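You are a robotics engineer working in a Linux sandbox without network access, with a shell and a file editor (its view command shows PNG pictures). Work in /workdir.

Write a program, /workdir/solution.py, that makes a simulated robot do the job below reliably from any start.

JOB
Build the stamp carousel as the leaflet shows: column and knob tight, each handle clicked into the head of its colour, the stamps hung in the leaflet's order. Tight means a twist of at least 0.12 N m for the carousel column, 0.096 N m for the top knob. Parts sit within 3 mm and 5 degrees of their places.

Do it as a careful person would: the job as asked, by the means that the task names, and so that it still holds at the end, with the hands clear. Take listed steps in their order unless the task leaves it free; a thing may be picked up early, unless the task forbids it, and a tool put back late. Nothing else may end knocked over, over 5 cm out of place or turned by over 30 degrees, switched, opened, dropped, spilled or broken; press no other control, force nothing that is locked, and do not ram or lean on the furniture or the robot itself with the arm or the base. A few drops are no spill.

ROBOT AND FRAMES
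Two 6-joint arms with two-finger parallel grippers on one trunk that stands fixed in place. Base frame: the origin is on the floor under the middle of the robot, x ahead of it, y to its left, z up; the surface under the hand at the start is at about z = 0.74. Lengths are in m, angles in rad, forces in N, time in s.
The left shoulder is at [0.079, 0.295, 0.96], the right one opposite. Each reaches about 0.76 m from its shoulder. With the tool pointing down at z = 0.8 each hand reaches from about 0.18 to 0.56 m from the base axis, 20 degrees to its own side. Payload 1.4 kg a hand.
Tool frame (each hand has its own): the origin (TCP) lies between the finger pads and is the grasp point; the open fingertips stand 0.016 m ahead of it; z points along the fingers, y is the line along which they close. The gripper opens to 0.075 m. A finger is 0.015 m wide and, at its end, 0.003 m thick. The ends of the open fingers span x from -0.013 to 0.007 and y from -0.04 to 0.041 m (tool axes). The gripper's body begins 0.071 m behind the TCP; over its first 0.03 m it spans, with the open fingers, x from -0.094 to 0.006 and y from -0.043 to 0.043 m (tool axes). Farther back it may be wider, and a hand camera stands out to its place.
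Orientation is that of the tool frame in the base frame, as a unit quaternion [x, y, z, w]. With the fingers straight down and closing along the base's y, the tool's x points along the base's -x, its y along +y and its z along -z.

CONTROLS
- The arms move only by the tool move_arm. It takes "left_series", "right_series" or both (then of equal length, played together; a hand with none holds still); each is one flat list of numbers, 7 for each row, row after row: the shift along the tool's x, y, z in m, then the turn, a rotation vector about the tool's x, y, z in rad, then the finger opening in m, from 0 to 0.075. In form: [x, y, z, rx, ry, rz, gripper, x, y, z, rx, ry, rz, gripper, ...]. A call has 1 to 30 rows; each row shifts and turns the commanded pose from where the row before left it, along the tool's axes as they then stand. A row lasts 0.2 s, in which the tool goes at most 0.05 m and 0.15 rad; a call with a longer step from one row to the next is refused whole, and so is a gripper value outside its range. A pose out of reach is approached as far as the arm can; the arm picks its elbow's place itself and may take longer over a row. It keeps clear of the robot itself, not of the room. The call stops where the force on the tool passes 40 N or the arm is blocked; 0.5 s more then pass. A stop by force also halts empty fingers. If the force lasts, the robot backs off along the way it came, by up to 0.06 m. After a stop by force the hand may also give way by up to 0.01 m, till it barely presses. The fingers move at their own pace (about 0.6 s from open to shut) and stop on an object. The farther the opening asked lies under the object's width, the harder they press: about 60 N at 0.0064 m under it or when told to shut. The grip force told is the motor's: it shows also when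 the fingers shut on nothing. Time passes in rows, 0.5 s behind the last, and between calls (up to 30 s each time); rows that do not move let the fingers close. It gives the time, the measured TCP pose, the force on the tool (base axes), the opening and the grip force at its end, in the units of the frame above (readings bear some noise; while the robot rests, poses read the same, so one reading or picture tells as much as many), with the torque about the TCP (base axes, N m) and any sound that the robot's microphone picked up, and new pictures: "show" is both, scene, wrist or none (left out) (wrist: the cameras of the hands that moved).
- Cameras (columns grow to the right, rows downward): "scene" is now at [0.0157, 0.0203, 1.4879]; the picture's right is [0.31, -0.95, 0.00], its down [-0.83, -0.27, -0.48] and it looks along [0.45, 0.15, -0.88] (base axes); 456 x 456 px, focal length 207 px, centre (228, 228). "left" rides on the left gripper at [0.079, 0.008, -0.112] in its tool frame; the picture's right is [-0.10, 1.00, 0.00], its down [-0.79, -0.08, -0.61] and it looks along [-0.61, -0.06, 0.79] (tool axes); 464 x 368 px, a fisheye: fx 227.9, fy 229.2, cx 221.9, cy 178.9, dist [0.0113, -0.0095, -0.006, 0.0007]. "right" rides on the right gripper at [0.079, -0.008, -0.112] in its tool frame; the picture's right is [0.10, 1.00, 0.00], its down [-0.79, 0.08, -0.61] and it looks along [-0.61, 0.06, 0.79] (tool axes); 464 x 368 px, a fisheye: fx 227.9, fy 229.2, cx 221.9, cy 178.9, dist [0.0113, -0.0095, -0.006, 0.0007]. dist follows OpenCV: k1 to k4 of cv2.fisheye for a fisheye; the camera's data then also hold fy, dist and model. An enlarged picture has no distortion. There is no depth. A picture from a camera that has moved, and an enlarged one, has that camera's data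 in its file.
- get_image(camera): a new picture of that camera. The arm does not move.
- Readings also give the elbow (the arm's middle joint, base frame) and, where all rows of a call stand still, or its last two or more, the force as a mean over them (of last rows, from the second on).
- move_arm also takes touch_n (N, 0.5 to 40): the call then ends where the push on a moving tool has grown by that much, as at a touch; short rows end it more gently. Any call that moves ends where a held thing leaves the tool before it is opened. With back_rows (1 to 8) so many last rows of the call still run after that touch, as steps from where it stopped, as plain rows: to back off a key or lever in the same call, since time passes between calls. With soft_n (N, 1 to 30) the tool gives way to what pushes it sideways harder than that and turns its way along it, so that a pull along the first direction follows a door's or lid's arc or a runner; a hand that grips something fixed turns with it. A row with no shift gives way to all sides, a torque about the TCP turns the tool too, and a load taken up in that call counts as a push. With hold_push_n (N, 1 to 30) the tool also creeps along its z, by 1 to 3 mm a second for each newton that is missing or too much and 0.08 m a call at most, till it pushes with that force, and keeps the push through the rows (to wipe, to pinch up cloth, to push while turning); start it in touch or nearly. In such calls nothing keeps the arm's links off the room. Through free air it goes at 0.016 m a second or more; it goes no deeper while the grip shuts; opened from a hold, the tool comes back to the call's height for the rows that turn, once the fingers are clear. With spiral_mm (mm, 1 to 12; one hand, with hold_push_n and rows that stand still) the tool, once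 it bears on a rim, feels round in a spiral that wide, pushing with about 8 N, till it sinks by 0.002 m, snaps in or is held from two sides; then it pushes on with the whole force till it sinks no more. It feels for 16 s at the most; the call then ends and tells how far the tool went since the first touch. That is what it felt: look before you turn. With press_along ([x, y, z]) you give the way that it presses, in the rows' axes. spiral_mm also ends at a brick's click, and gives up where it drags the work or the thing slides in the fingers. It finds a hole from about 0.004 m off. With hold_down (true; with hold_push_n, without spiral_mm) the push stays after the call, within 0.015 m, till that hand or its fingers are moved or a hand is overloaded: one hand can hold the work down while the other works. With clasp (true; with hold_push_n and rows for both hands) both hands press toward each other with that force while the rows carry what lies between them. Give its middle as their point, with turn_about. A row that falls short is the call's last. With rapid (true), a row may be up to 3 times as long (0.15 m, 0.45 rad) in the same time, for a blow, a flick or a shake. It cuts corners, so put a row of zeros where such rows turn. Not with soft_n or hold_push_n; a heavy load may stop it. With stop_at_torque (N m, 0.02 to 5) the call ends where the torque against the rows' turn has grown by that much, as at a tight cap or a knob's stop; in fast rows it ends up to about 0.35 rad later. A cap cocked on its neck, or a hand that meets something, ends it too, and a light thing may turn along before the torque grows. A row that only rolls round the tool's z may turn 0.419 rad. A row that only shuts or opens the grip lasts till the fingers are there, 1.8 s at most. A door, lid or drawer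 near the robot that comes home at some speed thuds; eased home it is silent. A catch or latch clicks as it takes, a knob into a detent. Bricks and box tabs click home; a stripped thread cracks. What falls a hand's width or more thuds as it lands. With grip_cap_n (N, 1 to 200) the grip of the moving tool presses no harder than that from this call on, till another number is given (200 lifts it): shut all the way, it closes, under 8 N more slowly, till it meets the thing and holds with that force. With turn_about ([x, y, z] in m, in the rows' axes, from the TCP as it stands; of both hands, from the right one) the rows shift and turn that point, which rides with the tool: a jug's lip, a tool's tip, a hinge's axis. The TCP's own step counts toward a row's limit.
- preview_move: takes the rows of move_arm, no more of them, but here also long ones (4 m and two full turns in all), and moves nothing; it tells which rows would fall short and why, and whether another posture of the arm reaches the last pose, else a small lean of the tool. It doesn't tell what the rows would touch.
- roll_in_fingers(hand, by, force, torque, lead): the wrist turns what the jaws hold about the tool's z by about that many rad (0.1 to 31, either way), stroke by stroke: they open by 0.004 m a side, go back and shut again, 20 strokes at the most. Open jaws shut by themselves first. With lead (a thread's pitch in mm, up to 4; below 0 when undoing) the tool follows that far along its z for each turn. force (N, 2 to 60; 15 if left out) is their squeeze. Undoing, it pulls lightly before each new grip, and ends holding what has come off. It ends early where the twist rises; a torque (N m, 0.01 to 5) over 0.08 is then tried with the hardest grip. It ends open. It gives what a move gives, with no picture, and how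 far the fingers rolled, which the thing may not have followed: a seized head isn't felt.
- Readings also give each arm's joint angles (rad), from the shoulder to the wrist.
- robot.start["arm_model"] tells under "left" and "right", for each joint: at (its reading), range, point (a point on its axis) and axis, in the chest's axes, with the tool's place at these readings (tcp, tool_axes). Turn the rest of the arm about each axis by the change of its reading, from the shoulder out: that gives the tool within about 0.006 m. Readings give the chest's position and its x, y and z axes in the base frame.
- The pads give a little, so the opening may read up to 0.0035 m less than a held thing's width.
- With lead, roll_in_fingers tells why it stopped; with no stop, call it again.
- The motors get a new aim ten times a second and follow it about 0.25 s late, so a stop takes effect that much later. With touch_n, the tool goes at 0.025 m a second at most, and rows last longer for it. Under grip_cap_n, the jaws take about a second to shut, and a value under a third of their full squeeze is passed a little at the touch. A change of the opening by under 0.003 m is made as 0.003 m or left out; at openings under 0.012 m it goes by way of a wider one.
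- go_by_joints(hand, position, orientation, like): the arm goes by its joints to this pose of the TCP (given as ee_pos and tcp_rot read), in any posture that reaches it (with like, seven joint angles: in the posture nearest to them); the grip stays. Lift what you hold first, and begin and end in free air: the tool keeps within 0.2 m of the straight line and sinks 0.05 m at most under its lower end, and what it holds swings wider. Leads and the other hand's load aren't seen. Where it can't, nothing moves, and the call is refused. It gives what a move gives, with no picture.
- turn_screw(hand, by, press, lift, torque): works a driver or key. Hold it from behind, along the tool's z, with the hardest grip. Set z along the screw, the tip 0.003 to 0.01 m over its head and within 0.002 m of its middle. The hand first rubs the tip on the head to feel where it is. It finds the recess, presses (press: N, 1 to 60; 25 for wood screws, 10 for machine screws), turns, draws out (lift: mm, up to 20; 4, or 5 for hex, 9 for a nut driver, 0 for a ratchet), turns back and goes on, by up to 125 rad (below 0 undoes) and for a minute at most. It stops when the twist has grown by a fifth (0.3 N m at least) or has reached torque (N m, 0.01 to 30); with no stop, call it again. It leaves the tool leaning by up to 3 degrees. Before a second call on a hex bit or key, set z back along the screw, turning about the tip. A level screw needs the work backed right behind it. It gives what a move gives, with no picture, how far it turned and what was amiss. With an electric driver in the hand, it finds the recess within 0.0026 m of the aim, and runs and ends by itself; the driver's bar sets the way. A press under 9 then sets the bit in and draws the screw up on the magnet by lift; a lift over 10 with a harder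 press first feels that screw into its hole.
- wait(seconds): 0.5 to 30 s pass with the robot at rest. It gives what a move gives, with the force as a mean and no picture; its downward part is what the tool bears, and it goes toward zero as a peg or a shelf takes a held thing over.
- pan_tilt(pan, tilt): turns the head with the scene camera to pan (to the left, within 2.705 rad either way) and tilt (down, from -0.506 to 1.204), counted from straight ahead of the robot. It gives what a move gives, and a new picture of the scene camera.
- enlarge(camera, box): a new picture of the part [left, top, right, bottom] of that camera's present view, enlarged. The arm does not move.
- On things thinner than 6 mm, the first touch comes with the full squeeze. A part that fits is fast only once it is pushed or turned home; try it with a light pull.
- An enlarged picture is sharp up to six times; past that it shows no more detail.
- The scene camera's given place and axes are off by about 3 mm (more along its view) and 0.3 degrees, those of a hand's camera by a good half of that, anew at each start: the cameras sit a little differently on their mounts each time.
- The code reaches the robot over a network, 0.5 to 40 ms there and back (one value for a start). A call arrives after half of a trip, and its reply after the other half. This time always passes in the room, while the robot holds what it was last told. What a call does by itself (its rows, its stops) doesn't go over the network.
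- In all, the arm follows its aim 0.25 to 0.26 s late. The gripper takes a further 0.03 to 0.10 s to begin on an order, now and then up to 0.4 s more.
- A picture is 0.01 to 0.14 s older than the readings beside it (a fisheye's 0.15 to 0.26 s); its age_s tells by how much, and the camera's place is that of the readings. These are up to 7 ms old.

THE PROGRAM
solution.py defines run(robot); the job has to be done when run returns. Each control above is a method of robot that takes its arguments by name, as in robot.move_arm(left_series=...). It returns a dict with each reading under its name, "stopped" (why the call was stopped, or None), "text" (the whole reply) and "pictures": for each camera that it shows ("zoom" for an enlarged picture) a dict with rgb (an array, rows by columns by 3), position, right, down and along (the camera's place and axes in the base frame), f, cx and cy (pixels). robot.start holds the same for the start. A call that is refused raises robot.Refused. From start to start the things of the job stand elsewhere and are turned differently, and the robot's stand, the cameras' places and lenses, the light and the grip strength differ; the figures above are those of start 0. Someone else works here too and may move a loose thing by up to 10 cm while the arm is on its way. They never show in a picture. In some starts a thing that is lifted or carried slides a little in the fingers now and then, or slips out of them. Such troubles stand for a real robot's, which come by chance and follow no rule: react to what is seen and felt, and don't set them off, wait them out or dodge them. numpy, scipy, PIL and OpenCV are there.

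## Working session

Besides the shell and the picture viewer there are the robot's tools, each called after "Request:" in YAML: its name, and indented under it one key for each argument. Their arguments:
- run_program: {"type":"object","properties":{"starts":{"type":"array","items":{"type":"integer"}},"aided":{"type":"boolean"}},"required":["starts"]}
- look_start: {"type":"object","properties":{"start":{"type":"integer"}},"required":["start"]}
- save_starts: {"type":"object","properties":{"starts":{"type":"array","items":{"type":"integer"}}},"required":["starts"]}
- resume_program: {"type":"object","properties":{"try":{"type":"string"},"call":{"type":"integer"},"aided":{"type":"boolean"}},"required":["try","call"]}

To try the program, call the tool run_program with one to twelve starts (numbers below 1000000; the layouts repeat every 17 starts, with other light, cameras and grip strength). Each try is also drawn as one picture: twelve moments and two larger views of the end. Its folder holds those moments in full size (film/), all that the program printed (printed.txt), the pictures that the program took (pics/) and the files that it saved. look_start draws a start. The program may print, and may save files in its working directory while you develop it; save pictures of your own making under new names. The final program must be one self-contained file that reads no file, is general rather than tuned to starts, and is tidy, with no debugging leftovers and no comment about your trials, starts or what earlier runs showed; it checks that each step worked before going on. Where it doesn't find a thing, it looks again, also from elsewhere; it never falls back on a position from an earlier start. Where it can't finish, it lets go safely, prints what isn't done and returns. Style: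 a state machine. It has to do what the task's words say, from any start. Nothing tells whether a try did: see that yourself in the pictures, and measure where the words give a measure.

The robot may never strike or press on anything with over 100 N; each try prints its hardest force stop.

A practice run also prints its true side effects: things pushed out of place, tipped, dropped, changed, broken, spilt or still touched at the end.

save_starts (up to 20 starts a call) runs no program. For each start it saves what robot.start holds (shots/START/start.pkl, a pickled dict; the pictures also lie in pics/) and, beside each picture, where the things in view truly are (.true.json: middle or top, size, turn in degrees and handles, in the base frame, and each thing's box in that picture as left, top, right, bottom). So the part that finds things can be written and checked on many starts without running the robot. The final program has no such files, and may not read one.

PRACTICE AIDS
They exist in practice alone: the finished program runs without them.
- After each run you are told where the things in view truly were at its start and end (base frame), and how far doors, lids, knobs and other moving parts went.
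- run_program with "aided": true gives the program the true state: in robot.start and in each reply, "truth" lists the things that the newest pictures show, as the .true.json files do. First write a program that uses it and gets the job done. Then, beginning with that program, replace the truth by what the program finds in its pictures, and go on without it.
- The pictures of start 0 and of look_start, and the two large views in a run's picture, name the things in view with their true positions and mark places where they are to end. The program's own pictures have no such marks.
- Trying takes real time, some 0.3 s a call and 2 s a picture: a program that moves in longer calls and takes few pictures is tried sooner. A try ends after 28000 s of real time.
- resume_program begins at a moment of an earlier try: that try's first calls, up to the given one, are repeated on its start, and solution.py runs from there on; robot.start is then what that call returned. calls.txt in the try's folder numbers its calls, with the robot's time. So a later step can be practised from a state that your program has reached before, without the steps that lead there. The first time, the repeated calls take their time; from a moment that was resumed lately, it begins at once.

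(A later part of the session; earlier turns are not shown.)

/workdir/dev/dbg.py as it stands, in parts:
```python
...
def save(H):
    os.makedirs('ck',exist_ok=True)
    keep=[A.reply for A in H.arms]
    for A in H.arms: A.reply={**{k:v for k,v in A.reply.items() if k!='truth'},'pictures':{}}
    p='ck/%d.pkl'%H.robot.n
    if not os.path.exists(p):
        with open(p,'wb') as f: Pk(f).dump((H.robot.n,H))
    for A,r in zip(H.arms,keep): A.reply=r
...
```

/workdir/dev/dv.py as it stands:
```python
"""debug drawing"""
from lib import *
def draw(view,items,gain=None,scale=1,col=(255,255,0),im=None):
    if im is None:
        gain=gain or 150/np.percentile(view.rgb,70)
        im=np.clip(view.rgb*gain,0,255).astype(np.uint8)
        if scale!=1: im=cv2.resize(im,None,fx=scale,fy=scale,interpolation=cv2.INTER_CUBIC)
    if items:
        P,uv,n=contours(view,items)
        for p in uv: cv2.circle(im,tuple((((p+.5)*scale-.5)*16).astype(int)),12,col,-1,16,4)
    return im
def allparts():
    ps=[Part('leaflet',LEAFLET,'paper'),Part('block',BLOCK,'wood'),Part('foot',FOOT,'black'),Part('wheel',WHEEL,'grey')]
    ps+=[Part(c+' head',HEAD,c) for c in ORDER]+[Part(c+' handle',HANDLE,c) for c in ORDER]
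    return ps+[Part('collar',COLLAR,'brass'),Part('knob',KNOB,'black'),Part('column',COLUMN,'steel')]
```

```bash
cd /workdir; cat dev/src/50_job.py
```

```text
# ---------------------------------------------------------------- the job

State = Enum('State', 'LOOK CALIBRATE CHOOSE CLEAR_SITE SLIDE_FOOT MOUNT TIGHTEN JOIN PRESS HANG RECOVER END')

# For the parts of the stand, in the leaflet's order: what each goes onto, the heights on that at which it is clear,
# meets it and is home, and the leans with which it may be held.
MOUNTS = {'column': ('foot', 0.042, 0.0343, 0.022, [0]), 'wheel': ('column', 0.149, 0.13, 0.095, range(-30, 41, 10)),
          'collar': ('column', 0.149, 0.13, 0.119, range(-20, 41, 10)), 'knob': ('column', 0.15, 0.142, 0.13, [0])}

# For the threaded parts: the height at which the thread takes, its pitch and its turns, and the squeeze at which
# the fingers slip a good way over the torque asked for.
THREADS = {'column': (0.027, 0.00125, 4, 50), 'knob': (0.1383, 0.001, 6, 16)}
PROOF_TORQUE = 0.18

# How high over the table the hand must be able to turn, to screw the knob on.
KNOB_GRIP = 0.188

JOIN_LEANS, HANG_LEANS = np.radians([50, 52.5, 55, 57.5, 60]), np.radians(range(-40, 51, 10))
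PRESS_LEANS, PRESS_FORCES, FIRM_PUSH = np.radians(range(-30, 41, 10)), (8, 14, 19, 24, 28, 32), 24


class Job(Hands):
    """The state machine. Each state does one step, checks it and gives the next state; a setback leads to RECOVER."""

    MOST_STEPS, MOST_SETBACKS = 400, 7

    def __init__(self, robot):
        super().__init__(robot)
        self.state, self.left, self.part, self.colour = State.LOOK, self.arms[0], None, None
        self.site, self.tight, self.first_slot = None, set(), None
        self.moves, self.reseats, self.setbacks = Counter(), Counter(), Counter()

    def run(self):
        for _ in range(self.MOST_STEPS):
            if self.state is not State.END:
                self.state = self.step()
        self.let_go()
        print('Not done: ' + ', '.join(self.undone()) if self.undone() else 'The stamp carousel is built.')

    def step(self):
        try:
            return getattr(self, 'on_' + self.state.name.lower())()
        except Exception as trouble:
            print('Setback:', trouble)
            self.setbacks[self.undone()[0] if self.undone() else None] += 1
            return State.RECOVER if max(self.setbacks.values()) < self.MOST_SETBACKS + 4 else State.END

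    def undone(self):
        """The names of the parts that are not in their places yet, in the leaflet's order."""
        names = [*MOUNTS, *(colour + ' stamp' for colour in ORDER)]
        return [name for name in names if name not in self.room.parts or not self.room[name].built
                or name in THREADS and name not in self.tight or self.ill_seated(self.room[name])]

    def ill_seated(self, part):
        if part.shape is not STAMP or self.reseats[part] > 1:
            return False
        return apart(STAMP, part.T, hanging(self.room['wheel'], self.first_slot + ORDER.index(part.colour))) > 0.0023

    def let_go(self):
        """Leave the hands empty and clear of the work, as far as that can be."""
        with suppress(Setback, self.robot.Refused):
            if self.held:
                self.put_by_feel()
            self.use(None)

    # choosing places

    def site_costs(self, P):
        """How much trouble it is to build at each point."""
        room, foot = self.room, self.room['foot'].place
        out = flat(P - SHOULDER['left'])
        cost = 4 * norm(flat(P - foot)) + 8 * np.maximum(0.26 - P[:, 1], 0) + 40 * np.maximum(np.abs(norm(out) - 0.335) - 0.035, 0)
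        for part in room.loose():
            if part.shape is not WHEEL:
                way = np.min([norm(flat(P + t * (foot - P) - end)) for t in np.linspace(0, 1, 9) for end in carry(part.T, part.shape.ends)], 0)
                near = np.minimum(norm(flat(P - part.place)), norm(flat(P + 0.06 * unit(out) - part.place)))
                cost += np.maximum(way < 0.08, (part.shape is not COLUMN) * np.clip((0.16 - near) / 0.04, 0, 1))
        heavy = [room['wheel'].item, room['block'].item]
        on_way = np.min([room.space(flat(P + t * (foot - P)), heavy, [0.002]) for t in np.linspace(0, 1, 9)], 0)
        over = pose(tool_axes(np.arctan2(out[:, 1], out[:, 0])), P + (TABLE + KNOB_GRIP) * UP)
        spare = np.nan_to_num(self.left.room_to_move(self.left.joints_for(over, -1.0)).min(1), nan=-1.0)
        lacks = [min(0.066, room.space(flat(foot), heavy, [0.002]) - 0.001) - on_way,
                 0.13 - room.space(P, [room['leaflet'].item, *room.fences]),
                 min(0.06, room.inland(foot)) - room.inland(P), 0.1 * (0.12 - spare)]
        return cost + sum((lack > 0) * (5 + 300 * lack) for lack in lacks)

    def ghost(self):
        return CAROUSEL, pose(p=self.site + TABLE * UP)

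    def allowed(self, P, clear=0.14):
        """Whether parts may be put at these points: off the foot's way, and neither under nor behind the carousel."""
        if self.site is None:
            return np.ones(len(P), bool)
        return ((beside(P, self.room['foot'].place, self.site) > 0.1) & (norm(P - self.site) > clear)
                & ((beside(P, self.site, 1.25 * self.site) > 0.1) | (clear < 0.14)))

    def in_the_way(self):
        """The loose parts that lie on the foot's way, or that could hardly be taken once the carousel stands."""
        room, found = self.room, []
        sliding = norm(flat(room['foot'].place - self.site)) > 0.012
        for part in room.loose():
            distance = norm(flat(part.place - self.site))
            if part.shape is WHEEL or distance > 0.3 and not sliding:
                continue
            if sliding and beside(carry(part.T, part.shape.skin), room['foot'].place, self.site).min() < 0.067:
                found.append(part)
            elif part.shape is not COLUMN and distance < 0.25 and self.moves[part] < 2:
                with room.fenced(self.ghost()):
                    grasps = room.grasps(self.arms, part, part.T, LEANS[::2])
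                if distance < 0.11 or not grasps or grasps[0][0] < -1.6:
                    found.append(part)
        return found

    def plan_shift(self, part, picks, places, least=-np.inf):
        """The best pair of a rated grasp and a rated place for a part, after its merit."""
        best = least, None, None
        for value, T in places if picks else ():
            if value + (picks[0][0] - 0.4) / 2 > best[0]:
                merit, grasp = self.room.match(picks, part, T, 2 * (best[0] - value))
                if grasp:
                    best = value + merit / 2, grasp, T
        return best

    def shift(self, part, grasp, T):
        self.moves[part] += 1
        self.pick(part, grasp)
        self.put(T)

    def improve(self, part, worth, least):
        """Move a part to, or toward, a place where its worth is more than least; tells whether it did."""
        room, tilt = self.room, part.shape.tilts[0]
        picks = room.picks(self.arms, part)
        places = room.places(part, tilt, worth, lambda P: self.allowed(P, 0.1 if part.shape is COLUMN else 0.14))
        best = self.plan_shift(part, picks, places, least)
        if best[0] < -4.5 and places and places[0][0] > best[0] + 2:
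            puts = best_first([entry for _, T in places[:3] for entry in room.grasps(self.arms, part, T)])
            for tilt in {0.0, part.shape.tilts[-1]} & set(part.shape.tilts):
                rest = part.shape.resting(tilt, 0)
                usable = best_first(sorted(puts, key=lambda entry: -entry[0] - entry[1].ease(rest))[:12])
                stops = room.places(part, tilt, lambda: room.match(usable, part, part.T)[0] / 2 + places[0][0] - 1, self.allowed)
                best = max(best, self.plan_shift(part, picks, stops, best[0]), key=lambda entry: entry[0])
        if best[1]:
            self.shift(part, *best[1:])
        return bool(best[1])

    def ready(self, part, puts):
        """The best of these rated grasps with which to take a part; None if it was moved to a better place instead."""
        if not puts:
            raise Setback('no way to put the %s in its place' % part.name)
        merit, grasp = self.room.match(puts, part, part.T)
        least = merit + 0.3 + self.moves[part] / 2
        if least < puts[0][0] - 1.0 and self.improve(part, lambda: self.room.match(puts[:8], part, part.T)[0], least):
            return None
        if grasp is None:
            raise Setback('no way to take the %s' % part.name)
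        return grasp

    def hangs(self, colour):
        """The slot for a stamp, and the rated grasps with which it can be hung there."""
        wheel, stamp = self.room['wheel'], self.room.parts.get(colour + ' stamp') or Part(colour, STAMP, colour)
        if self.first_slot is None:
            out = flat(wheel.place - SHOULDER['left']) @ wheel.T[:3, :3]
            self.first_slot = round(np.arctan2(out[1], out[0]) * 3 / np.pi)
        slot = self.first_slot + ORDER.index(colour)
        return slot, self.room.grasps(self.arms, stamp, hanging(wheel, slot), HANG_LEANS, way_off(wheel, slot))

    def fits(self, head, handle):
        """The rated grasps with which a handle can be stood in its head."""
        return self.room.grasps(self.arms, handle, head.T @ pose(p=PEG_HOME * UP), JOIN_LEANS)

    def presses(self, handle, T):
        """The rated grasps with which a handle that stands at T can be pressed down."""
        return self.room.grasps(self.arms, handle, T, PRESS_LEANS, push=FIRM_PUSH)

    # the states

    def on_look(self):
        self.survey()
        if self.room.ground is None:
            if sum(part.T is None for part in self.room.parts.values()) > 4:
                raise Setback('too little of the kit is to be seen')
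            self.room.stake_out()
        if not all(arm.cal.sightings for arm in self.arms):
            return State.CALIBRATE
        if self.room.missing():
            self.scout()
        return State.CHOOSE

    def on_calibrate(self):
        for arm in self.arms[::-1]:
            if not arm.cal.sightings:
                self.calibrate(arm)
            if not arm.cal.sightings:
                raise Setback('the %s hand cannot tell where it is' % arm.side)
        return State.LOOK

    def on_choose(self):
        room, undone = self.room, self.undone()
        if not undone or self.setbacks[undone[0]] >= self.MOST_SETBACKS:
            return State.END
        name, self.colour = undone[0], undone[0].split()[0]
        needed = [part for part in room.missing() if part.name.startswith(self.colour) or part.shape in (FOOT, WHEEL, BLOCK, LEAFLET)]
        if not self.setbacks[name]:
            room.shunned = []
        if needed:
            needed[0].misses = []
            raise Setback('the %s is nowhere to be seen' % needed[0].name)
        if name == 'column' and not room[name].built:
            if self.site is None:
                P = np.vstack([flat(room['foot'].place), room.grid()])
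                self.site = P[np.argmin(self.site_costs(P) + 0.3 * (np.arange(len(P)) > 0))]
            if self.in_the_way():
                return State.CLEAR_SITE
            if norm(flat(room['foot'].place - self.site)) > 0.012:
                return State.SLIDE_FOOT
        if name in room.parts:
            self.part = room[name]
            return State.HANG if name not in MOUNTS else State.TIGHTEN if self.part.built else State.MOUNT
        head, handle = room.halves(self.colour)
        return State.PRESS if apart(HANDLE, handle.T, head.T @ pose(p=PEG_HOME * UP)) < 0.009 else State.JOIN

    def on_clear_site(self):
        room, best = self.room, (-np.inf, None)
        for part in sorted(self.in_the_way(), key=lambda part: (part.shape is COLUMN, self.moves[part])):
            picks = room.picks(self.arms, part)
            leans = JOIN_LEANS[::2] if part.shape is HANDLE else [0.0]
            later = [(0.0, Grasp(arm, part.shape, 0, lean)) for arm in self.arms[:1 + (part.shape in (HEAD, HANDLE))] for lean in leans]
            plain = [(-1.0, Grasp(arm, part.shape, 0, lean + (part.shape is HANDLE) * np.pi / 2)) for arm in self.arms for lean in (0, 0.5, -0.5)]
            with room.fenced(self.ghost()):
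                places = room.places(part, part.shape.tilts[0], lambda: room.match(later + plain, part, part.T)[0], self.allowed)
            best = max(best, (*self.plan_shift(part, picks, places), part), key=lambda entry: entry[0])
            if best[0] > -2.5:
                break
        if best[1]:
            self.shift(best[3], *best[1:3])
        elif not self.improve(part, lambda: room.match(later, part, part.T)[0], -np.inf):
            raise Setback('no way to clear a place for the carousel')
        return State.LOOK

    def on_slide_foot(self):
        room, foot = self.room, self.room['foot']
        stops = [shifted(foot.T, t * flat(self.site - foot.place)) for t in (0, 0.5, 1)]
        grasps = [Grasp(self.left, FOOT, 0, lean) for lean in np.radians(range(-20, 56, 5))]
        merits = np.array([np.min([room.rate(grasp, foot, T) for T in stops], 0) for grasp in grasps])
        if merits.max() == -np.inf:
            raise Setback('no way to slide the foot')
        k, heading = np.unravel_index(merits.argmax(), merits.shape)
        self.drag(foot, grasps[k], heading, self.site)
        return State.LOOK

    def on_mount(self):
        room, part = self.room, self.part
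        base, clear, mouth, seat, leans = MOUNTS[part.name]
        base = room[base]
        grasp = self.ready(part, room.grasps([self.left], part, base.T @ pose(p=seat * UP), np.radians(leans), (clear - seat) * UP))
        if grasp is None:
            return State.LOOK
        self.pick(part, grasp)
        self.enter(base, clear, mouth, seat)
        part.built = True
        if part.name in THREADS:
            self.engage(base, *THREADS[part.name][:2])
            return State.TIGHTEN
        home = any(self.lower(base, seat - 0.001, force) < 0.0035 for force in (1, 3, 5, 8))
        if self.lower(base, seat - 0.006) < 0.0025:
            part.built, self.aloft = False, True
            raise Setback('the %s meets no seat' % part.name)
        self.release(seated(self.arm.T @ self.hold, base.T, seat))
        if self.sight(part, [self.look()]) < 0.5 and not home:
            raise Setback('the %s is not home' % part.name)
        return State.LOOK

    def on_tighten(self):
        part, (base, _, _, seat, _) = self.part, MOUNTS[self.part.name]
        base = self.room[base]
        if self.held is not part:
            part.T = seated(part.T, base.T, seat)
            self.take(part, Grasp(self.left, part.shape, 0, 0.0))
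        self.screw(base, seat, *THREADS[part.name][1:], PROOF_TORQUE)
        self.tight.add(part.name)
        self.release(seated(self.arm.T @ self.hold, base.T, seat))
        return State.LOOK

    def on_join(self):
        room = self.room
        head, handle = room.halves(self.colour)
        hangs, stamp = self.hangs(self.colour)[1][:6], Part('', STAMP, self.colour)
        picks = {(grasp.arm, grasp.grip, grasp.lean): merit for merit, grasp in room.grasps(self.arms, handle, handle.T, JOIN_LEANS)}

        def worth():
            joins = [merit + max(picks.get((grasp.arm, grasp.grip, grasp.lean), -2.2), -2.2)
                     for merit, grasp in self.fits(head, handle)]
            merit = max(joins, default=-np.inf) + max(room.match(hangs, stamp, head.T)[0] - hangs[0][0], -2.6)
            presses = self.presses(handle, shifted(head.T, PEG_HOME * UP + 0.01 * unit(head.place)))
            return merit + min(max((press for press, grasp in presses if grasp.grip < 2), default=-np.inf) + 1.5, 0)

        if not hangs:
            raise Setback('no way to hang the %s stamp' % self.colour)
        least = worth() + 0.5 + self.moves[head] / 2 if slant(head.T) < 0.2 and head.T[2, 3] < TABLE + 0.003 else -np.inf
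        if least < -3.5 and self.improve(head, worth, least):
            return State.LOOK
        grasp = self.ready(handle, self.fits(head, handle))
        if grasp is None:
            return State.LOOK
        self.pick(handle, grasp)
        for arm in self.arms:
            arm.clicked = False
        self.enter(head, PEG_CLEAR, PEG_MEETS, PEG_HOME)
        self.lower(head, PEG_HOME + 0.001, 1.0)
        self.release(head.T @ pose(p=(PEG_HOME + 0.0015) * UP))
        return State.LOOK

    def on_press(self):
        room = self.room
        head, handle = room.halves(self.colour)
        puts = self.hangs(self.colour)[1]
        steep = [(merit, grasp) for merit, grasp in puts if grasp.grip == 0 and abs(grasp.lean) < 0.4]
        onward = room.match(steep, Part('', STAMP, self.colour), head.T, puts[0][0] - 0.9)[1] if steep else None
        grasps = self.presses(handle, handle.T)
        if not (onward or grasps):
            self.moves[head] -= 4
            if self.improve(handle, lambda: 0.0, -np.inf):
                return State.LOOK
            raise Setback('no way to press the %s home' % handle.name)
        self.take(handle, Grasp(onward.arm, HANDLE, 0, onward.lean, FIRM_PUSH) if onward else grasps[0][1])
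        with suppress(Setback):
            for force in PRESS_FORCES:
                if not any(arm.clicked for arm in self.arms):
                    self.lower(head, PEG_HOME, force)
        if not any(arm.clicked for arm in self.arms) and self.setbacks[self.colour + ' stamp'] < 3:
            raise Setback('the %s did not click' % handle.name)
        self.part = self.held = room.join(self.colour)
        self.hold = self.hold @ pose(p=-PEG_HOME * UP)
        if onward:
            self.grasp = onward
            return State.HANG
        self.release(head.T)
        return State.LOOK

    def on_hang(self):
        stamp, wheel = self.part, self.room['wheel']
        slot, puts = self.hangs(self.colour)
        if stamp.built and puts:
            self.reseats[stamp] += 1
            self.take(stamp, puts[0][1])
        else:
            grasp = self.grasp if self.held is stamp else self.ready(stamp, puts)
            if grasp is None:
                return State.LOOK
            self.pick(stamp, grasp)
            self.hang(wheel, slot)
        self.seat(wheel, slot)
        return State.LOOK

    def on_recover(self):
        if self.arm:
            self.room.shunned += [] if self.has_lost() else [self.arm.T]
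            self.get_clear(self.allowed)
        if not self.room['column'].built:
            self.site = None
        return State.LOOK


def run(robot):
    Job(robot).run()
```

```bash
cd /workdir; python3 - <<'E'
from PIL import Image
import glob
d='runs/072_start157/pics/'
names=['054_scene','065_left','076_scene','087_right','093_left','107_left','110_scene','151_left','165_right','174_right','197_left','244_left']
W,H=464,400
im=Image.new('RGB',(W*4,H*3))
from PIL import ImageDraw
for i,n in enumerate(names):
    p=Image.open(d+n+'.png').convert('RGB')
    if p.size[1]>H: p=p.crop((0,20,p.size[0],20+H))
    ImageDraw.Draw(p).text((4,4),n,fill=(255,255,0))
    im.paste(p,((i%4)*W,(i//4)*H))
im.save('tmp/m157.png')
E
cat dev/dbg.py | head -80; cat dev/t35.py; cat dev/wrapper.txt | head -80
```

```text
"""experiment harness: call counting, checkpoints at every state, tracing, overlays"""
from lib import *
import lib,pickle,time,os,io,sys,hashlib,traceback,json,re
from dv import draw
np.set_printoptions(precision=1,suppress=True,linewidth=190)
SH={n:getattr(lib,n) for n in dir(lib) if n.isupper() and isinstance(getattr(lib,n),(Round,Slab))}
T0=time.time()
LOGF=[None]
def log(*a):
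    if LOGF[0] is None: LOGF[0]=open('log.txt','w')
    print(*a,file=LOGF[0],flush=True)
SEEN=set()
class Rob:
    def __init__(s,r,n=0): s.r,s.n,s.start,s.Refused=r,n,r.start,r.Refused;s.truth=r.start.get('truth');s.clock=r.start.get('clock',0);s.last=r.start
    def __getattr__(s,k):
        def f(**kw):
            s.n+=1;rep=getattr(s.r,k)(**kw);s.clock=rep.get('clock',s.clock);s.last=rep
            if rep.get('truth'): s.truth=rep['truth']
            if rep.get('pictures') and os.path.isdir('pics'):
                new=set(os.listdir('pics'))-SEEN;SEEN.update(new);open('pics.txt','a').write('%d %s\n'%(s.n,' '.join(sorted(x for x in new if x.endswith('png')))))
            if rep.get('heard'): log('  [%d] heard: %s'%(s.n,rep['heard']))
            if 'out of reach' in rep.get('text',''): log('  [%d] STOPPED REACH: %s'%(s.n,rep['text'][:300]))
            if rep.get('stopped'): log('  [%d] STOPPED: %s'%(s.n,rep['stopped']))
            return rep
        return f
def key(rep): return hashlib.md5(repr([rep.get(k) for k in ('clock','left_ee_pos','right_ee_pos','left_wrist_force','right_wrist_force')]).encode()).hexdigest()[:12]
class Pk(pickle.Pickler):
    def persistent_id(s,o):
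        if isinstance(o,Rob): return 'robot'
        if isinstance(o,(Round,Slab)):
            for n,v in SH.items():
                if v is o: return n
def save(H):
    os.makedirs('ck',exist_ok=True)
    keep=[A.reply for A in H.arms]
    for A in H.arms: A.reply={**{k:v for k,v in A.reply.items() if k!='truth'},'pictures':{}}
    p='ck/%d.pkl'%H.robot.n
    if not os.path.exists(p):
        with open(p,'wb') as f: Pk(f).dump((H.robot.n,H))
    for A,r in zip(H.arms,keep): A.reply=r
def ck(run,n,robot=None):
    R=Rob(robot,n) if robot else None
    class U(pickle.Unpickler):
        def persistent_load(s,k): return R if k=='robot' else SH[k]
    J=U(open('/workdir/runs/%s/ck/%d.pkl'%(run,n),'rb')).load()[1];J.room.__dict__.setdefault('shunned',[]);return J
def snap(H,view,tag,items=None):
    if not SNAP[0]: return
    c=time.process_time()
    im=draw(view,H.others() if items is None else items,scale=1.5 if view.size[0]<600 else 1)
    cv2.putText(im,'%d %s'%(H.robot.n,tag),(5,22),0,.7,(0,255,0),2)
    k=0
    while os.path.exists('v/%04d_%d.jpg'%(H.robot.n,k)): k+=1
    os.makedirs('v',exist_ok=True);cv2.imwrite('v/%04d_%d.jpg'%(H.robot.n,k),im[...,::-1],[1,88])
def mm(v): return np.asarray(v)*1000
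def diff(A,B,about=(0,0,0)): return np.r_[carry(A,about)-carry(B,about),rotvec(A[:3,:3]@B[:3,:3].T)]*1000
SNAP=[1];VERB=[1]
def wrap(C,name):
    def deco(f):
        f0=getattr(C,name)
        setattr(C,name,lambda *a,**k:f(f0,*a,**k))
    return deco
def trace():
    @wrap(Eyes,'sight')
    def _(f,self,part,views,*a,**k):
        T=part.T;r=f(self,part,views,*a,**k);log('  [%d] sight %s %.2f'%(self.robot.n,part.name,r),diff(part.T,T,part.shape.bulb)[[0,1,2,5]])
        if not isinstance(views[-1],Plan): snap(self,views[-1],'sight %s %.2f'%(part.name,r))
        return r
    @wrap(Eyes,'check_hold')
    def _(f,self,views,*a,**k):
        h=self.hold
        try: r=f(self,views,*a,**k)
        except Setback: snap(self,views[-1],'hold FAIL');raise
        log('  [%d] hold %.2f'%(self.robot.n,r),diff(self.hold,h,self.grasp.height*UP));snap(self,views[-1],'hold %.2f'%r)
        return r
    @wrap(lib,'locate')
    def _(f,view,*a):
        r=f(view,*a);log('  [%d] locate(%d) %.2f'%(CUR[0].robot.n,a[-1],r[0]),diff(r[2],view.T,(0,0,.15)));return r
    @wrap(Eyes,'seek')
    def _(f,self,plan,parts):
        parts=list(parts);old={p:p.T for p in parts};f(self,plan,parts)
from dbg import *
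import glob
def first(r):
    d='/workdir/runs/%s/pics/'%r;fs=sorted(glob.glob(d+'*.png'),key=lambda f:int(os.path.basename(f).split('_')[0]))
    i=next(i for i,f in enumerate(fs) if f.endswith('scene.png') and fs[i+1].endswith('zoom.png'))
    j=next(j for j in range(i+1,len(fs)) if not fs[j].endswith('zoom.png'))
    return Plan([View(pic(f)) for f in fs[i:j]])
if __name__=='__main__':
  rows=[]
  for s,at in ((47,(.614,.023)),(149,(.614,.023)),(34,(.551,.052)),(136,(.551,.052))):
    r=[x for x in os.listdir('/workdir/tmp/first') if x.endswith('start%d.pkl'%s)][-1][:-4]
    plan=first(r);d=pickle.load(open('/workdir/tmp/first/%s.pkl'%r,'rb'));room=Room()
    for n in d: room[n].T=d[n][0]
    u,v=plan.project(np.r_[at,.755]).astype(int);w=np.s_[v-55:v+55,u-55:u+55]
    plan.claim_only(room.items([room['knob'],room['column']])+room.surroundings())
    a=draw(plan,room.items(),scale=1)[w];b=plan.rgb.astype(np.uint8)[w].copy();c=b.copy();c[plan.paint_of(room['knob'])[w]]=(255,0,255)
    print(r,d['knob'][1],plan.hsv[v,u],None if d['knob'][0] is None else (slant(d['knob'][0]),mm(d['knob'][0][:3,3])))
    rows.append(np.vstack([a,b,c]))
  cv2.imwrite('/workdir/tmp/k.png',cv2.resize(np.hstack(rows),None,fx=2.6,fy=2.6)[...,::-1])
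import sys
sys.path.insert(0,'/workdir/dev')
from dbg import *
def run(robot):
    drive(robot, stop=lambda J: sum(J.setbacks.values())>=9)
```

View /workdir/tmp/m157.png

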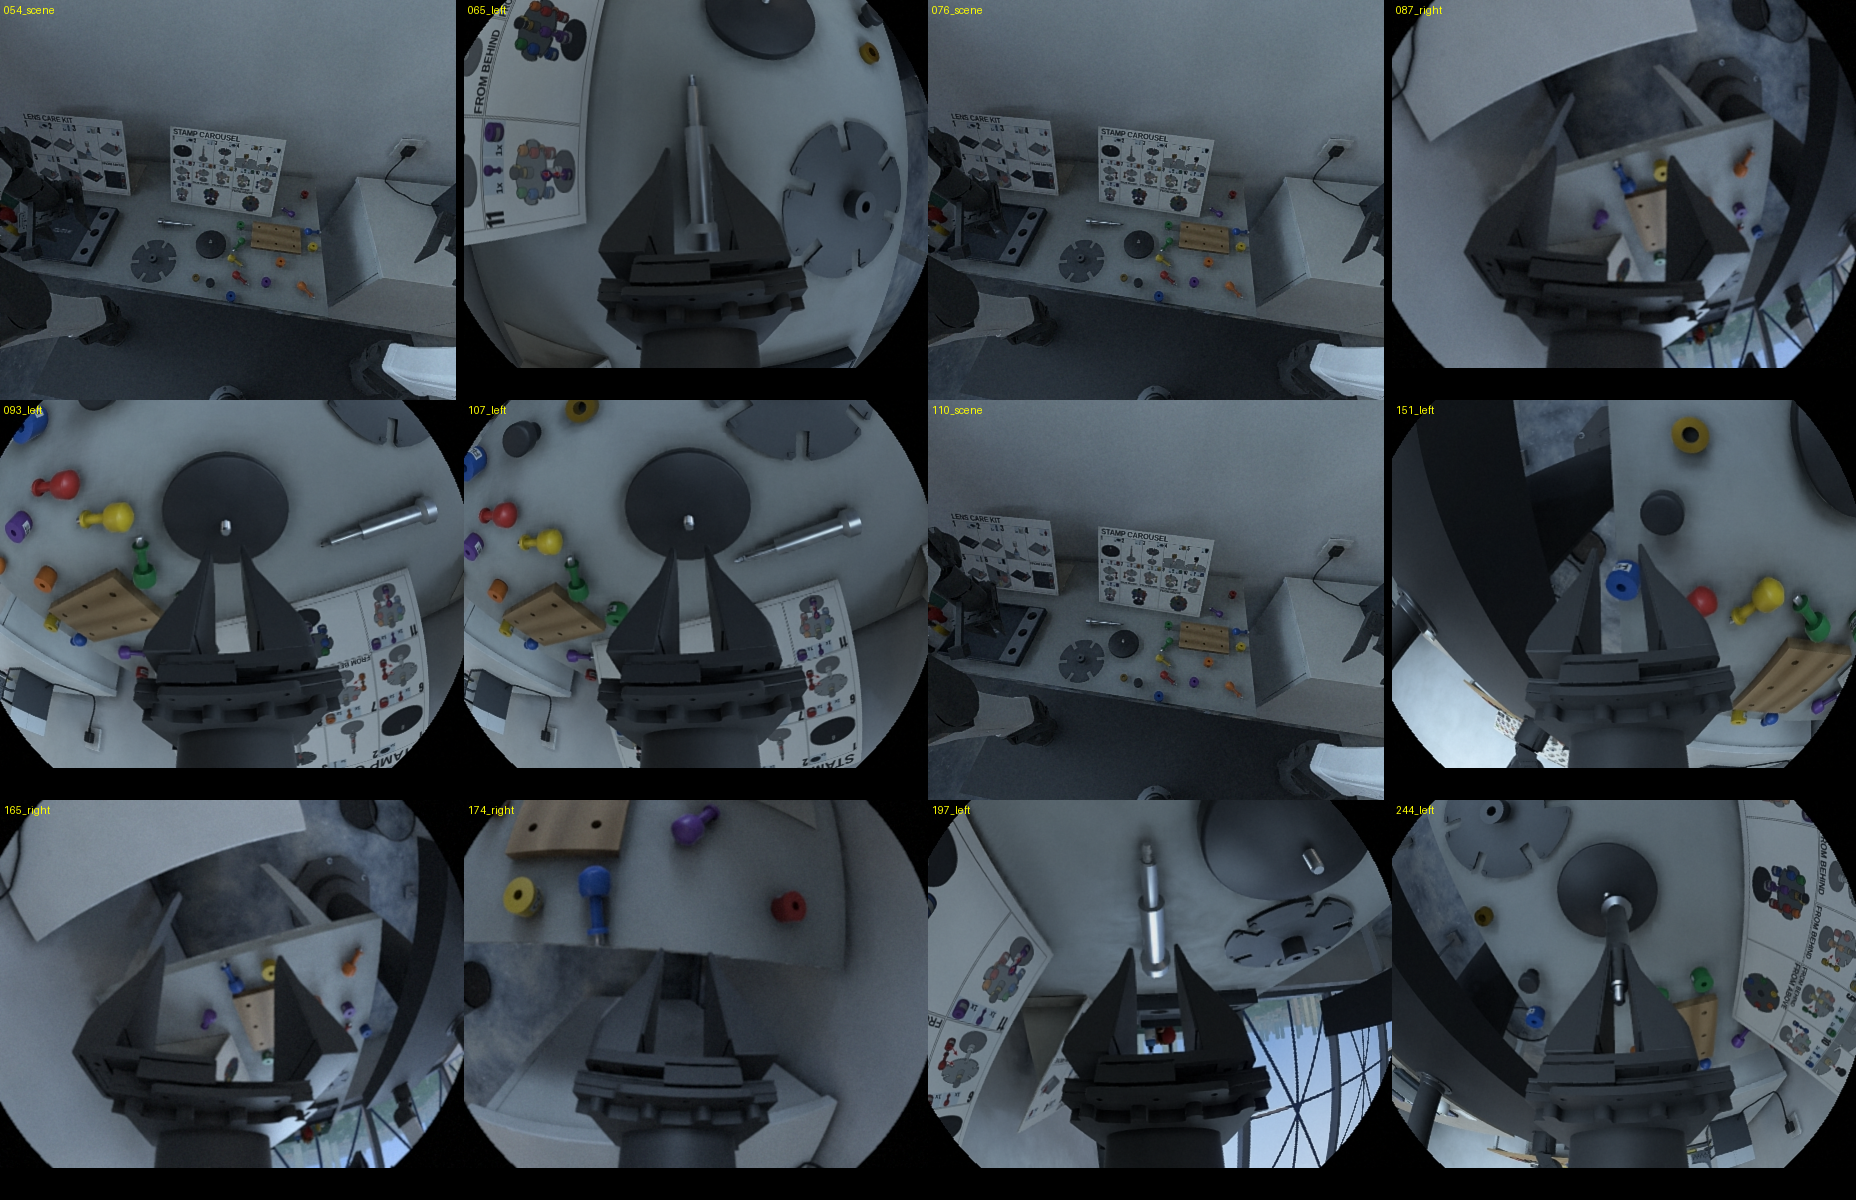

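```bash
cd /workdir; cat dev/src/25_finding.py
```

```text
# ---------------------------------------------------------------- finding the parts

ORDER = ('red', 'orange', 'yellow', 'green', 'blue', 'purple')
SMALL = 0.045

# The ranges of hue, saturation and brightness, all against the grey of the table.
PAINT = {'red': (-14, 9, 0.35, 1, 0, 9), 'orange': (10, 26, 0.48, 1, 0, 9), 'yellow': (36, 62, 0.45, 1, 0, 9),
         'green': (105, 165, 0.28, 1, 0, 9), 'blue': (205, 230, 0.42, 1, 0, 9), 'purple': (240, 290, 0.26, 1, 0, 9),
         'brass': (33, 56, 0.4, 1, 0, 9), 'wood': (23, 38, 0.22, 0.53, 0, 9), 'black': (-60, 300, 0, 0.35, 0, 0.55),
         'grey': (-60, 300, 0, 0.35, 0, 0.82), 'steel': (-60, 300, 0, 0.3, 0.5, 9), 'paper': (-60, 300, 0, 1, 0, 9)}


class Part:
    """A thing on the table: its pose (None while unknown), and whether it belongs to the carousel yet."""

    def __init__(self, name, shape, colour, T=None):
        self.name, self.shape, self.colour = name, shape, colour
        self.T, self.built, self.misses = T, shape is FOOT, []

    @property
    def item(self):
        return self.shape, self.T

    @property
    def place(self):
        return carry(self.T, self.shape.bulb)

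    def trust(self, T):
        """Less than 1 for a pose at which the hand's camera has looked for the part in vain."""
        return 0.7 ** sum(apart(self.shape, T, missed) < 0.005 for missed in self.misses)


def apart(shape, A, B):
    """How far a part is in one pose from where it is in another."""
    return norm(carry(A, shape.ends) - carry(B, shape.ends)).max()


def clearance(shape, T, items):
    """How far a part is from the nearest of some items; less than 0 where it lies inside one."""
    return min(other.distance(carry(inv(To) @ T, shape.skin)).min() for other, To in items)


def painted(hsv, colour):
    h0, h1, s0, s1, v0, v1 = PAINT[colour]
    hue, saturation, value = (hsv[..., 0] + 60) % 360 - 60, hsv[..., 1], hsv[..., 2]
    return (h0 <= hue) & (hue <= h1) & (s0 <= saturation) & (saturation <= s1) & (v0 <= value) & (value <= v1)


class Plan(View):
    """Pictures from one place joined into one that looks straight down."""

    PIXEL, NEAR, FAR = 0.001, np.array([0.1, -0.52]), np.array([0.98, 0.64])

    def __init__(self, views):
        eye = views[0].T[:3, 3]
        height, width = ((self.FAR - self.NEAR) / self.PIXEL).round().astype(int)
        cy, cx = (self.FAR - eye[:2]) / self.PIXEL
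        picture = dict(right=(0, -1, 0), down=(-1, 0, 0), along=(0, 0, -1), position=eye, cx=cx, cy=cy,
                       f=(eye[2] - TABLE - 0.012) / self.PIXEL, rgb=np.zeros((8, 8, 3)))
        super().__init__(picture)
        P = self.at_height(np.stack(np.meshgrid(np.arange(0, width, 4), np.arange(0, height, 4)), -1) + 1.5, TABLE)
        total = np.zeros((height, width, 4), np.float32)
        for view in views:
            uv = cv2.resize(view.project(P).clip(-999, 999).astype(np.float32), (width, height))
            inside = np.pad(~view.blind[1:-1, 1:-1], 1).astype(np.uint8)
            share = (cv2.distanceTransform(inside, cv2.DIST_L1, 3) * (view.f[0] / views[0].f[0]) ** 3)[..., None]
            total += cv2.remap(np.dstack([view.rgb * share, share]).astype(np.float32), uv, None, cv2.INTER_LINEAR)
        super().__init__({**picture, 'rgb': total[..., :3] / (total[..., 3:] + 1e-6)})
        self.blind = grown(total[..., 3] < 0.5, 3)
        self.taken = self.blind.copy()

    @cached_property
    def hsv(self):
        """Hue, saturation and brightness against the bare table nearby."""
        (u0, v0), (u1, v1) = self.project([(0.58, 0.35, TABLE), (0.3, -0.25, TABLE)]).astype(int)
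        grey = np.median(self.rgb[v0:v1, u0:u1][~self.blind[v0:v1, u0:u1]][::7], 0)
        hsv = cv2.cvtColor(cv2.GaussianBlur((self.rgb / grey).astype(np.float32), (0, 0), 1), cv2.COLOR_RGB2HSV)
        saturation, value, level = hsv[::8, ::8, 1], hsv[::8, ::8, 2], 1.0
        for _ in range(4):
            bare = np.exp(-(np.log(value / level + 1e-6) / 0.2) ** 2 - (saturation / 0.12) ** 2) * ~self.blind[::8, ::8]
            level = (cv2.GaussianBlur(bare * value, (0, 0), 7) + 1e-3) / (cv2.GaussianBlur(bare, (0, 0), 7) + 1e-3)
        hsv[..., 2] /= cv2.resize(level, tuple(self.size))
        return hsv

    def claim(self, shape, T):
        window, mask = self.cover(shape.blocks(), T)
        self.taken[window] |= grown(mask, 1) & (shape is not BLOCK)
        self.slopes[(..., *window)] *= 1 - 0.8 * grown(mask, 2)

    def claim_only(self, items):
        self.taken = self.blind.copy()
        vars(self).pop('slopes', None)
        for item in items:
            self.claim(*item)

    def put(self, shape, T, uv):
        """T shifted level till the shape's bulb shows at a pixel."""
        bulb = carry(T, shape.bulb)
        return shifted(T, self.at_height(uv, bulb[2]) - bulb)

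    def filling(self, mask, shape, T):
        """How much of the shape's cover the mask fills, and how much of the mask spills round it."""
        window, cover = self.cover(shape.blocks(), T)
        area = max(cover.sum(), 1)
        return (mask[window] & cover).sum() / area, (mask[window] & grown(cover, 4) & (cover == 0)).sum() / area

    def by_colour(self, shape, poses, mask):
        """Likely poses of a small part, from the blobs of its colour."""
        _, labels, stats, _ = cv2.connectedComponentsWithStats(grown(~grown(~mask, 5), 5).astype(np.uint8))
        blobs = (labels > 0) & (stats[:, cv2.CC_STAT_AREA] < 5000)[labels]
        depth = cv2.GaussianBlur(cv2.distanceTransform(blobs.astype(np.uint8), cv2.DIST_L2, 5), (0, 0), 2)
        spots = [uv for uv, size in peaks(depth, 20, 40) if size > 0.45 * shape.radius / self.PIXEL]
        tried = [self.put(shape, T, uv) for uv in spots for T in poses]
        found = [search([self], shape, T, 0.008, step=0.002) for T in tried if self.filling(mask, shape, T)[0] > 0.45]
        return [((match + np.subtract(*self.filling(mask, shape, T)) / 2) * usual(shape, T), T) for match, T in found]

    def by_edges(self, shape, poses, mask, others):
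        """Likely poses of a large part, from edges that match its own on all its sides."""
        inner = np.pad(mask[60:-60, 80:-80], [(60, 60), (80, 80)])
        found, share = [], cv2.blur(inner.astype(np.float32), (31, 31))[::2, ::2] ** 2
        if shape is COLUMN:
            spots = self.project([T[:3, 3] for other, T in others if other is not LEAFLET]).astype(np.int32)
            away = cv2.distanceTransform(cv2.fillConvexPoly(np.ones_like(mask, np.uint8), cv2.convexHull(spots), 0), cv2.DIST_L2, 3)
            share /= 1 + (away[::2, ::2] * self.PIXEL / 0.12) ** 4
        for T in poses:
            _, uv, normal = contour(self, shape, T, spacing=5, whole=True)
            at = self.project(carry(T, shape.bulb)).round().astype(int)
            long, wide = np.linalg.svd(uv - uv.mean(0), full_matrices=False)[2]
            side = np.where(np.abs(normal @ long) > 0.6, 0, np.sign((uv - uv.mean(0)) @ wide))
            match = np.prod([self.matches(uv[side == k], normal[side == k], -at, self.size - 1 - at).clip(0.01)
                             for k in (-1, 0, 1)], 0) ** (1 / 3) * share
            found += [(merit, self.put(shape, T, 2 * spot)) for spot, merit in peaks(match, 12, 3)]
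        return found

    def paint_of(self, part):
        mask = painted(self.hsv, part.colour) & ~self.taken
        if part.shape.size < SMALL and part.colour != 'black':
            mask = ~grown(~grown(mask, 6), 6) & ~self.taken
        return mask

    def judge(self, shape, T, others, mask):
        """How well (0 to 1) the picture bears out a pose near T, and that pose."""
        small = shape.size < SMALL
        match, T = search([self], shape, T, 0.004 if small else 0.013, np.linspace(-0.06, 0.06, 7) * (1 + small), others)
        if shape is not COLUMN:
            sigma = [0.01, 0.01, 1e-5, 1e-4, 1e-4, 0.2]
            T = fit([self], [(shape, T)], carry(T, shape.bulb), sigma, others, (3, 2, 2))[0] @ T
            match = (self.agreement(shape, T, others) + 2 * match) / 4
        fill, spill = self.filling(mask, shape, T)
        return 2 * match * min(1, (fill - small * spill) / 0.8), T

    def gleam(self, shape, T):
        """More than 1 where a bright streak runs along the column, which tells it from the legs and edges of furniture."""
        if shape is not COLUMN:
            return 1.0
        side = unit(np.cross(T[:3, 2], self.T[:3, 3] - T[:3, 3]))
        P = carry(T, np.outer(np.linspace(0.03, 0.09, 13), UP))[:, None] + np.outer(np.linspace(-0.011, 0.011, 23), side)
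        u, v = np.clip(self.project(P).round().astype(int), 0, self.size - 1).T
        across = np.median(self.hsv[v, u, 2], 1)
        return np.interp(across[6:17].max() / max(across[:8].min(), across[15:].min(), 0.01), [1.1, 1.4], [1, 1.6])

    def stacked(self, shape, T, others):
        """T, raised along the line of sight where it would lie inside one of the large parts."""
        large = [item for item in others if item[0] in (BLOCK, WHEEL, FOOT) and item[1][2, 3] < TABLE + 0.01]
        for up in np.arange(0, 0.03, 0.002) if large and shape in (HEAD, HANDLE, STAMP, KNOB, COLLAR) else ():
            sight = self.T[:3, 3] - carry(T, shape.bulb)
            raised = shifted(T, sight * up / sight[2])
            if clearance(shape, raised, large) > (-0.001 if up else -0.005):
                return raised
        return T

    def propped(self, shape, T, others):
        """Likely poses near the lying pose T in which the part has one end on the table and leans on another thing."""
        near = [item for item in others if clearance(shape, T, [item]) < 0.04 and slant(T) > 1]
        at, yaw = self.project(carry(T, shape.bulb)), np.arctan2(-T[1, 2], -T[0, 2])
        tried = [self.put(shape, shape.resting(tilt, yaw + by), at)
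                 for tilt in np.radians(range(14, 127, 4)) for by in np.linspace(-0.4, 0.4, 9) if near]
        return [search([self], shape, T, 0.008, others=near, step=0.002) for T in tried
                if shape.leans(T) and abs(clearance(shape, T, near)) < 0.0035]

    def on_wheel(self, part, wheel, others):
        """Poses of a small part at rest on the wheel, after their merits."""
        shape, mask = part.shape, self.paint_of(part)
        spots = carry(wheel, 0.045 * bearing(np.arange(6) * np.pi / 3) + Wheel.THICK * UP) - TABLE * UP
        found = [search([self], shape, shifted(T, spot - flat(carry(T, shape.bulb))), 0.027, others=others, step=0.0015)
                 for T in rests(shape) for spot in spots]
        found = [self.judge(shape, T, others, mask) for _, T in best_first(found)[:6] if clearance(shape, T, others) > -0.003]
        return [(merit * usual(shape, T) * part.trust(T), T) for merit, T in found]

    def find(self, part, others, likely=(), fallen=False):
        """Of the poses at rest, the likely ones and those that a fall may end in, the best borne out, after its merit."""
        shape, mask = part.shape, self.paint_of(part)
        if shape.size < SMALL:
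            found = self.by_colour(shape, rests(shape), mask)
        else:
            found = self.by_edges(shape, rests(shape), mask, others)
        poses = [self.stacked(shape, T, others) for _, T in best_first(found)[:80 if shape is COLUMN else 6]]
        found = best_first([self.judge(shape, T, others, mask) for T in poses])
        if fallen and shape in (HANDLE, STAMP, COLUMN):
            leaning = best_first([entry for _, T in found[:6] for entry in self.propped(shape, T, others)])
            found += [self.judge(shape, T, others, mask) for _, T in leaning[:4]]
        found = [(merit * usual(shape, T) * self.gleam(shape, T), T) for merit, T in found]
        found += [self.judge(shape, T, others, mask) for T in likely if self.filling(mask, shape, T)[0] > 0.45]
        return best_first([(0.0, None)] + [(merit * part.trust(T), T) for merit, T in found])[0]

    def shows_bulb(self, part, T):
        """Whether the part's colour shows where its bulb would be."""
        u, v = self.project(carry(T, part.shape.bulb)).round().astype(int)
        return painted(self.hsv[v - 9:v + 10, u - 9:u + 10], part.colour).sum() > 120

    def hidden(self, part, others):
        """The share of the part's edges that is out of sight."""
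        return 1 - len(contour(self, *part.item, others)[0]) / max(len(contour(self, *part.item)[0]), 1)


def usual(shape, T):
    """Less than 1 for a way of resting that the part seldom has."""
    odd = shape in (HEAD, KNOB, COLLAR) and slant(T) > 0.3 or shape is COLUMN and slant(T) < 0.3
    return 0.8 if odd or isinstance(shape, Round) and (shape.lowest(T) > TABLE + 0.001 or shape.leans(T)) else 1.0


def rests(shape):
    """The ways that a part may be at rest, each somewhere in the middle of the table."""
    middle = np.array([0.45, 0.1, 0])
    if shape is LEAFLET:
        lean = pose(rot([0, LEAFLET_LEAN - np.pi / 2, 0]), TABLE * UP) @ pose(p=[shape.half[0], 0, 0])
        return [pose(rot(UP * yaw), (x, 0.2, 0)) @ lean for yaw in np.linspace(-0.15, 0.15, 7) for x in (0.58, 0.65)]
    if shape is BLOCK or shape is WHEEL:
        yaws = np.linspace(-0.4, 0.4, 17) if shape is BLOCK else np.arange(12) * np.pi / 36
        return [pose(rot(UP * yaw), middle + TABLE * UP) for yaw in yaws]
    count = {COLUMN: 72, KNOB: 12, COLLAR: 8}.get(shape, 30)
    poses = [shape.resting(tilt, yaw) for tilt in shape.tilts
             for yaw in np.arange(count if np.sin(tilt) > 0.1 else 1) * 2 * np.pi / count]
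    if shape is COLUMN:
        poses += [shifted(poses[0], (x, y, 0)) for x in (-0.14, 0, 0.14) for y in (-0.22, 0, 0.22) if x or y]
    return [shifted(T, middle) for T in poses]
```

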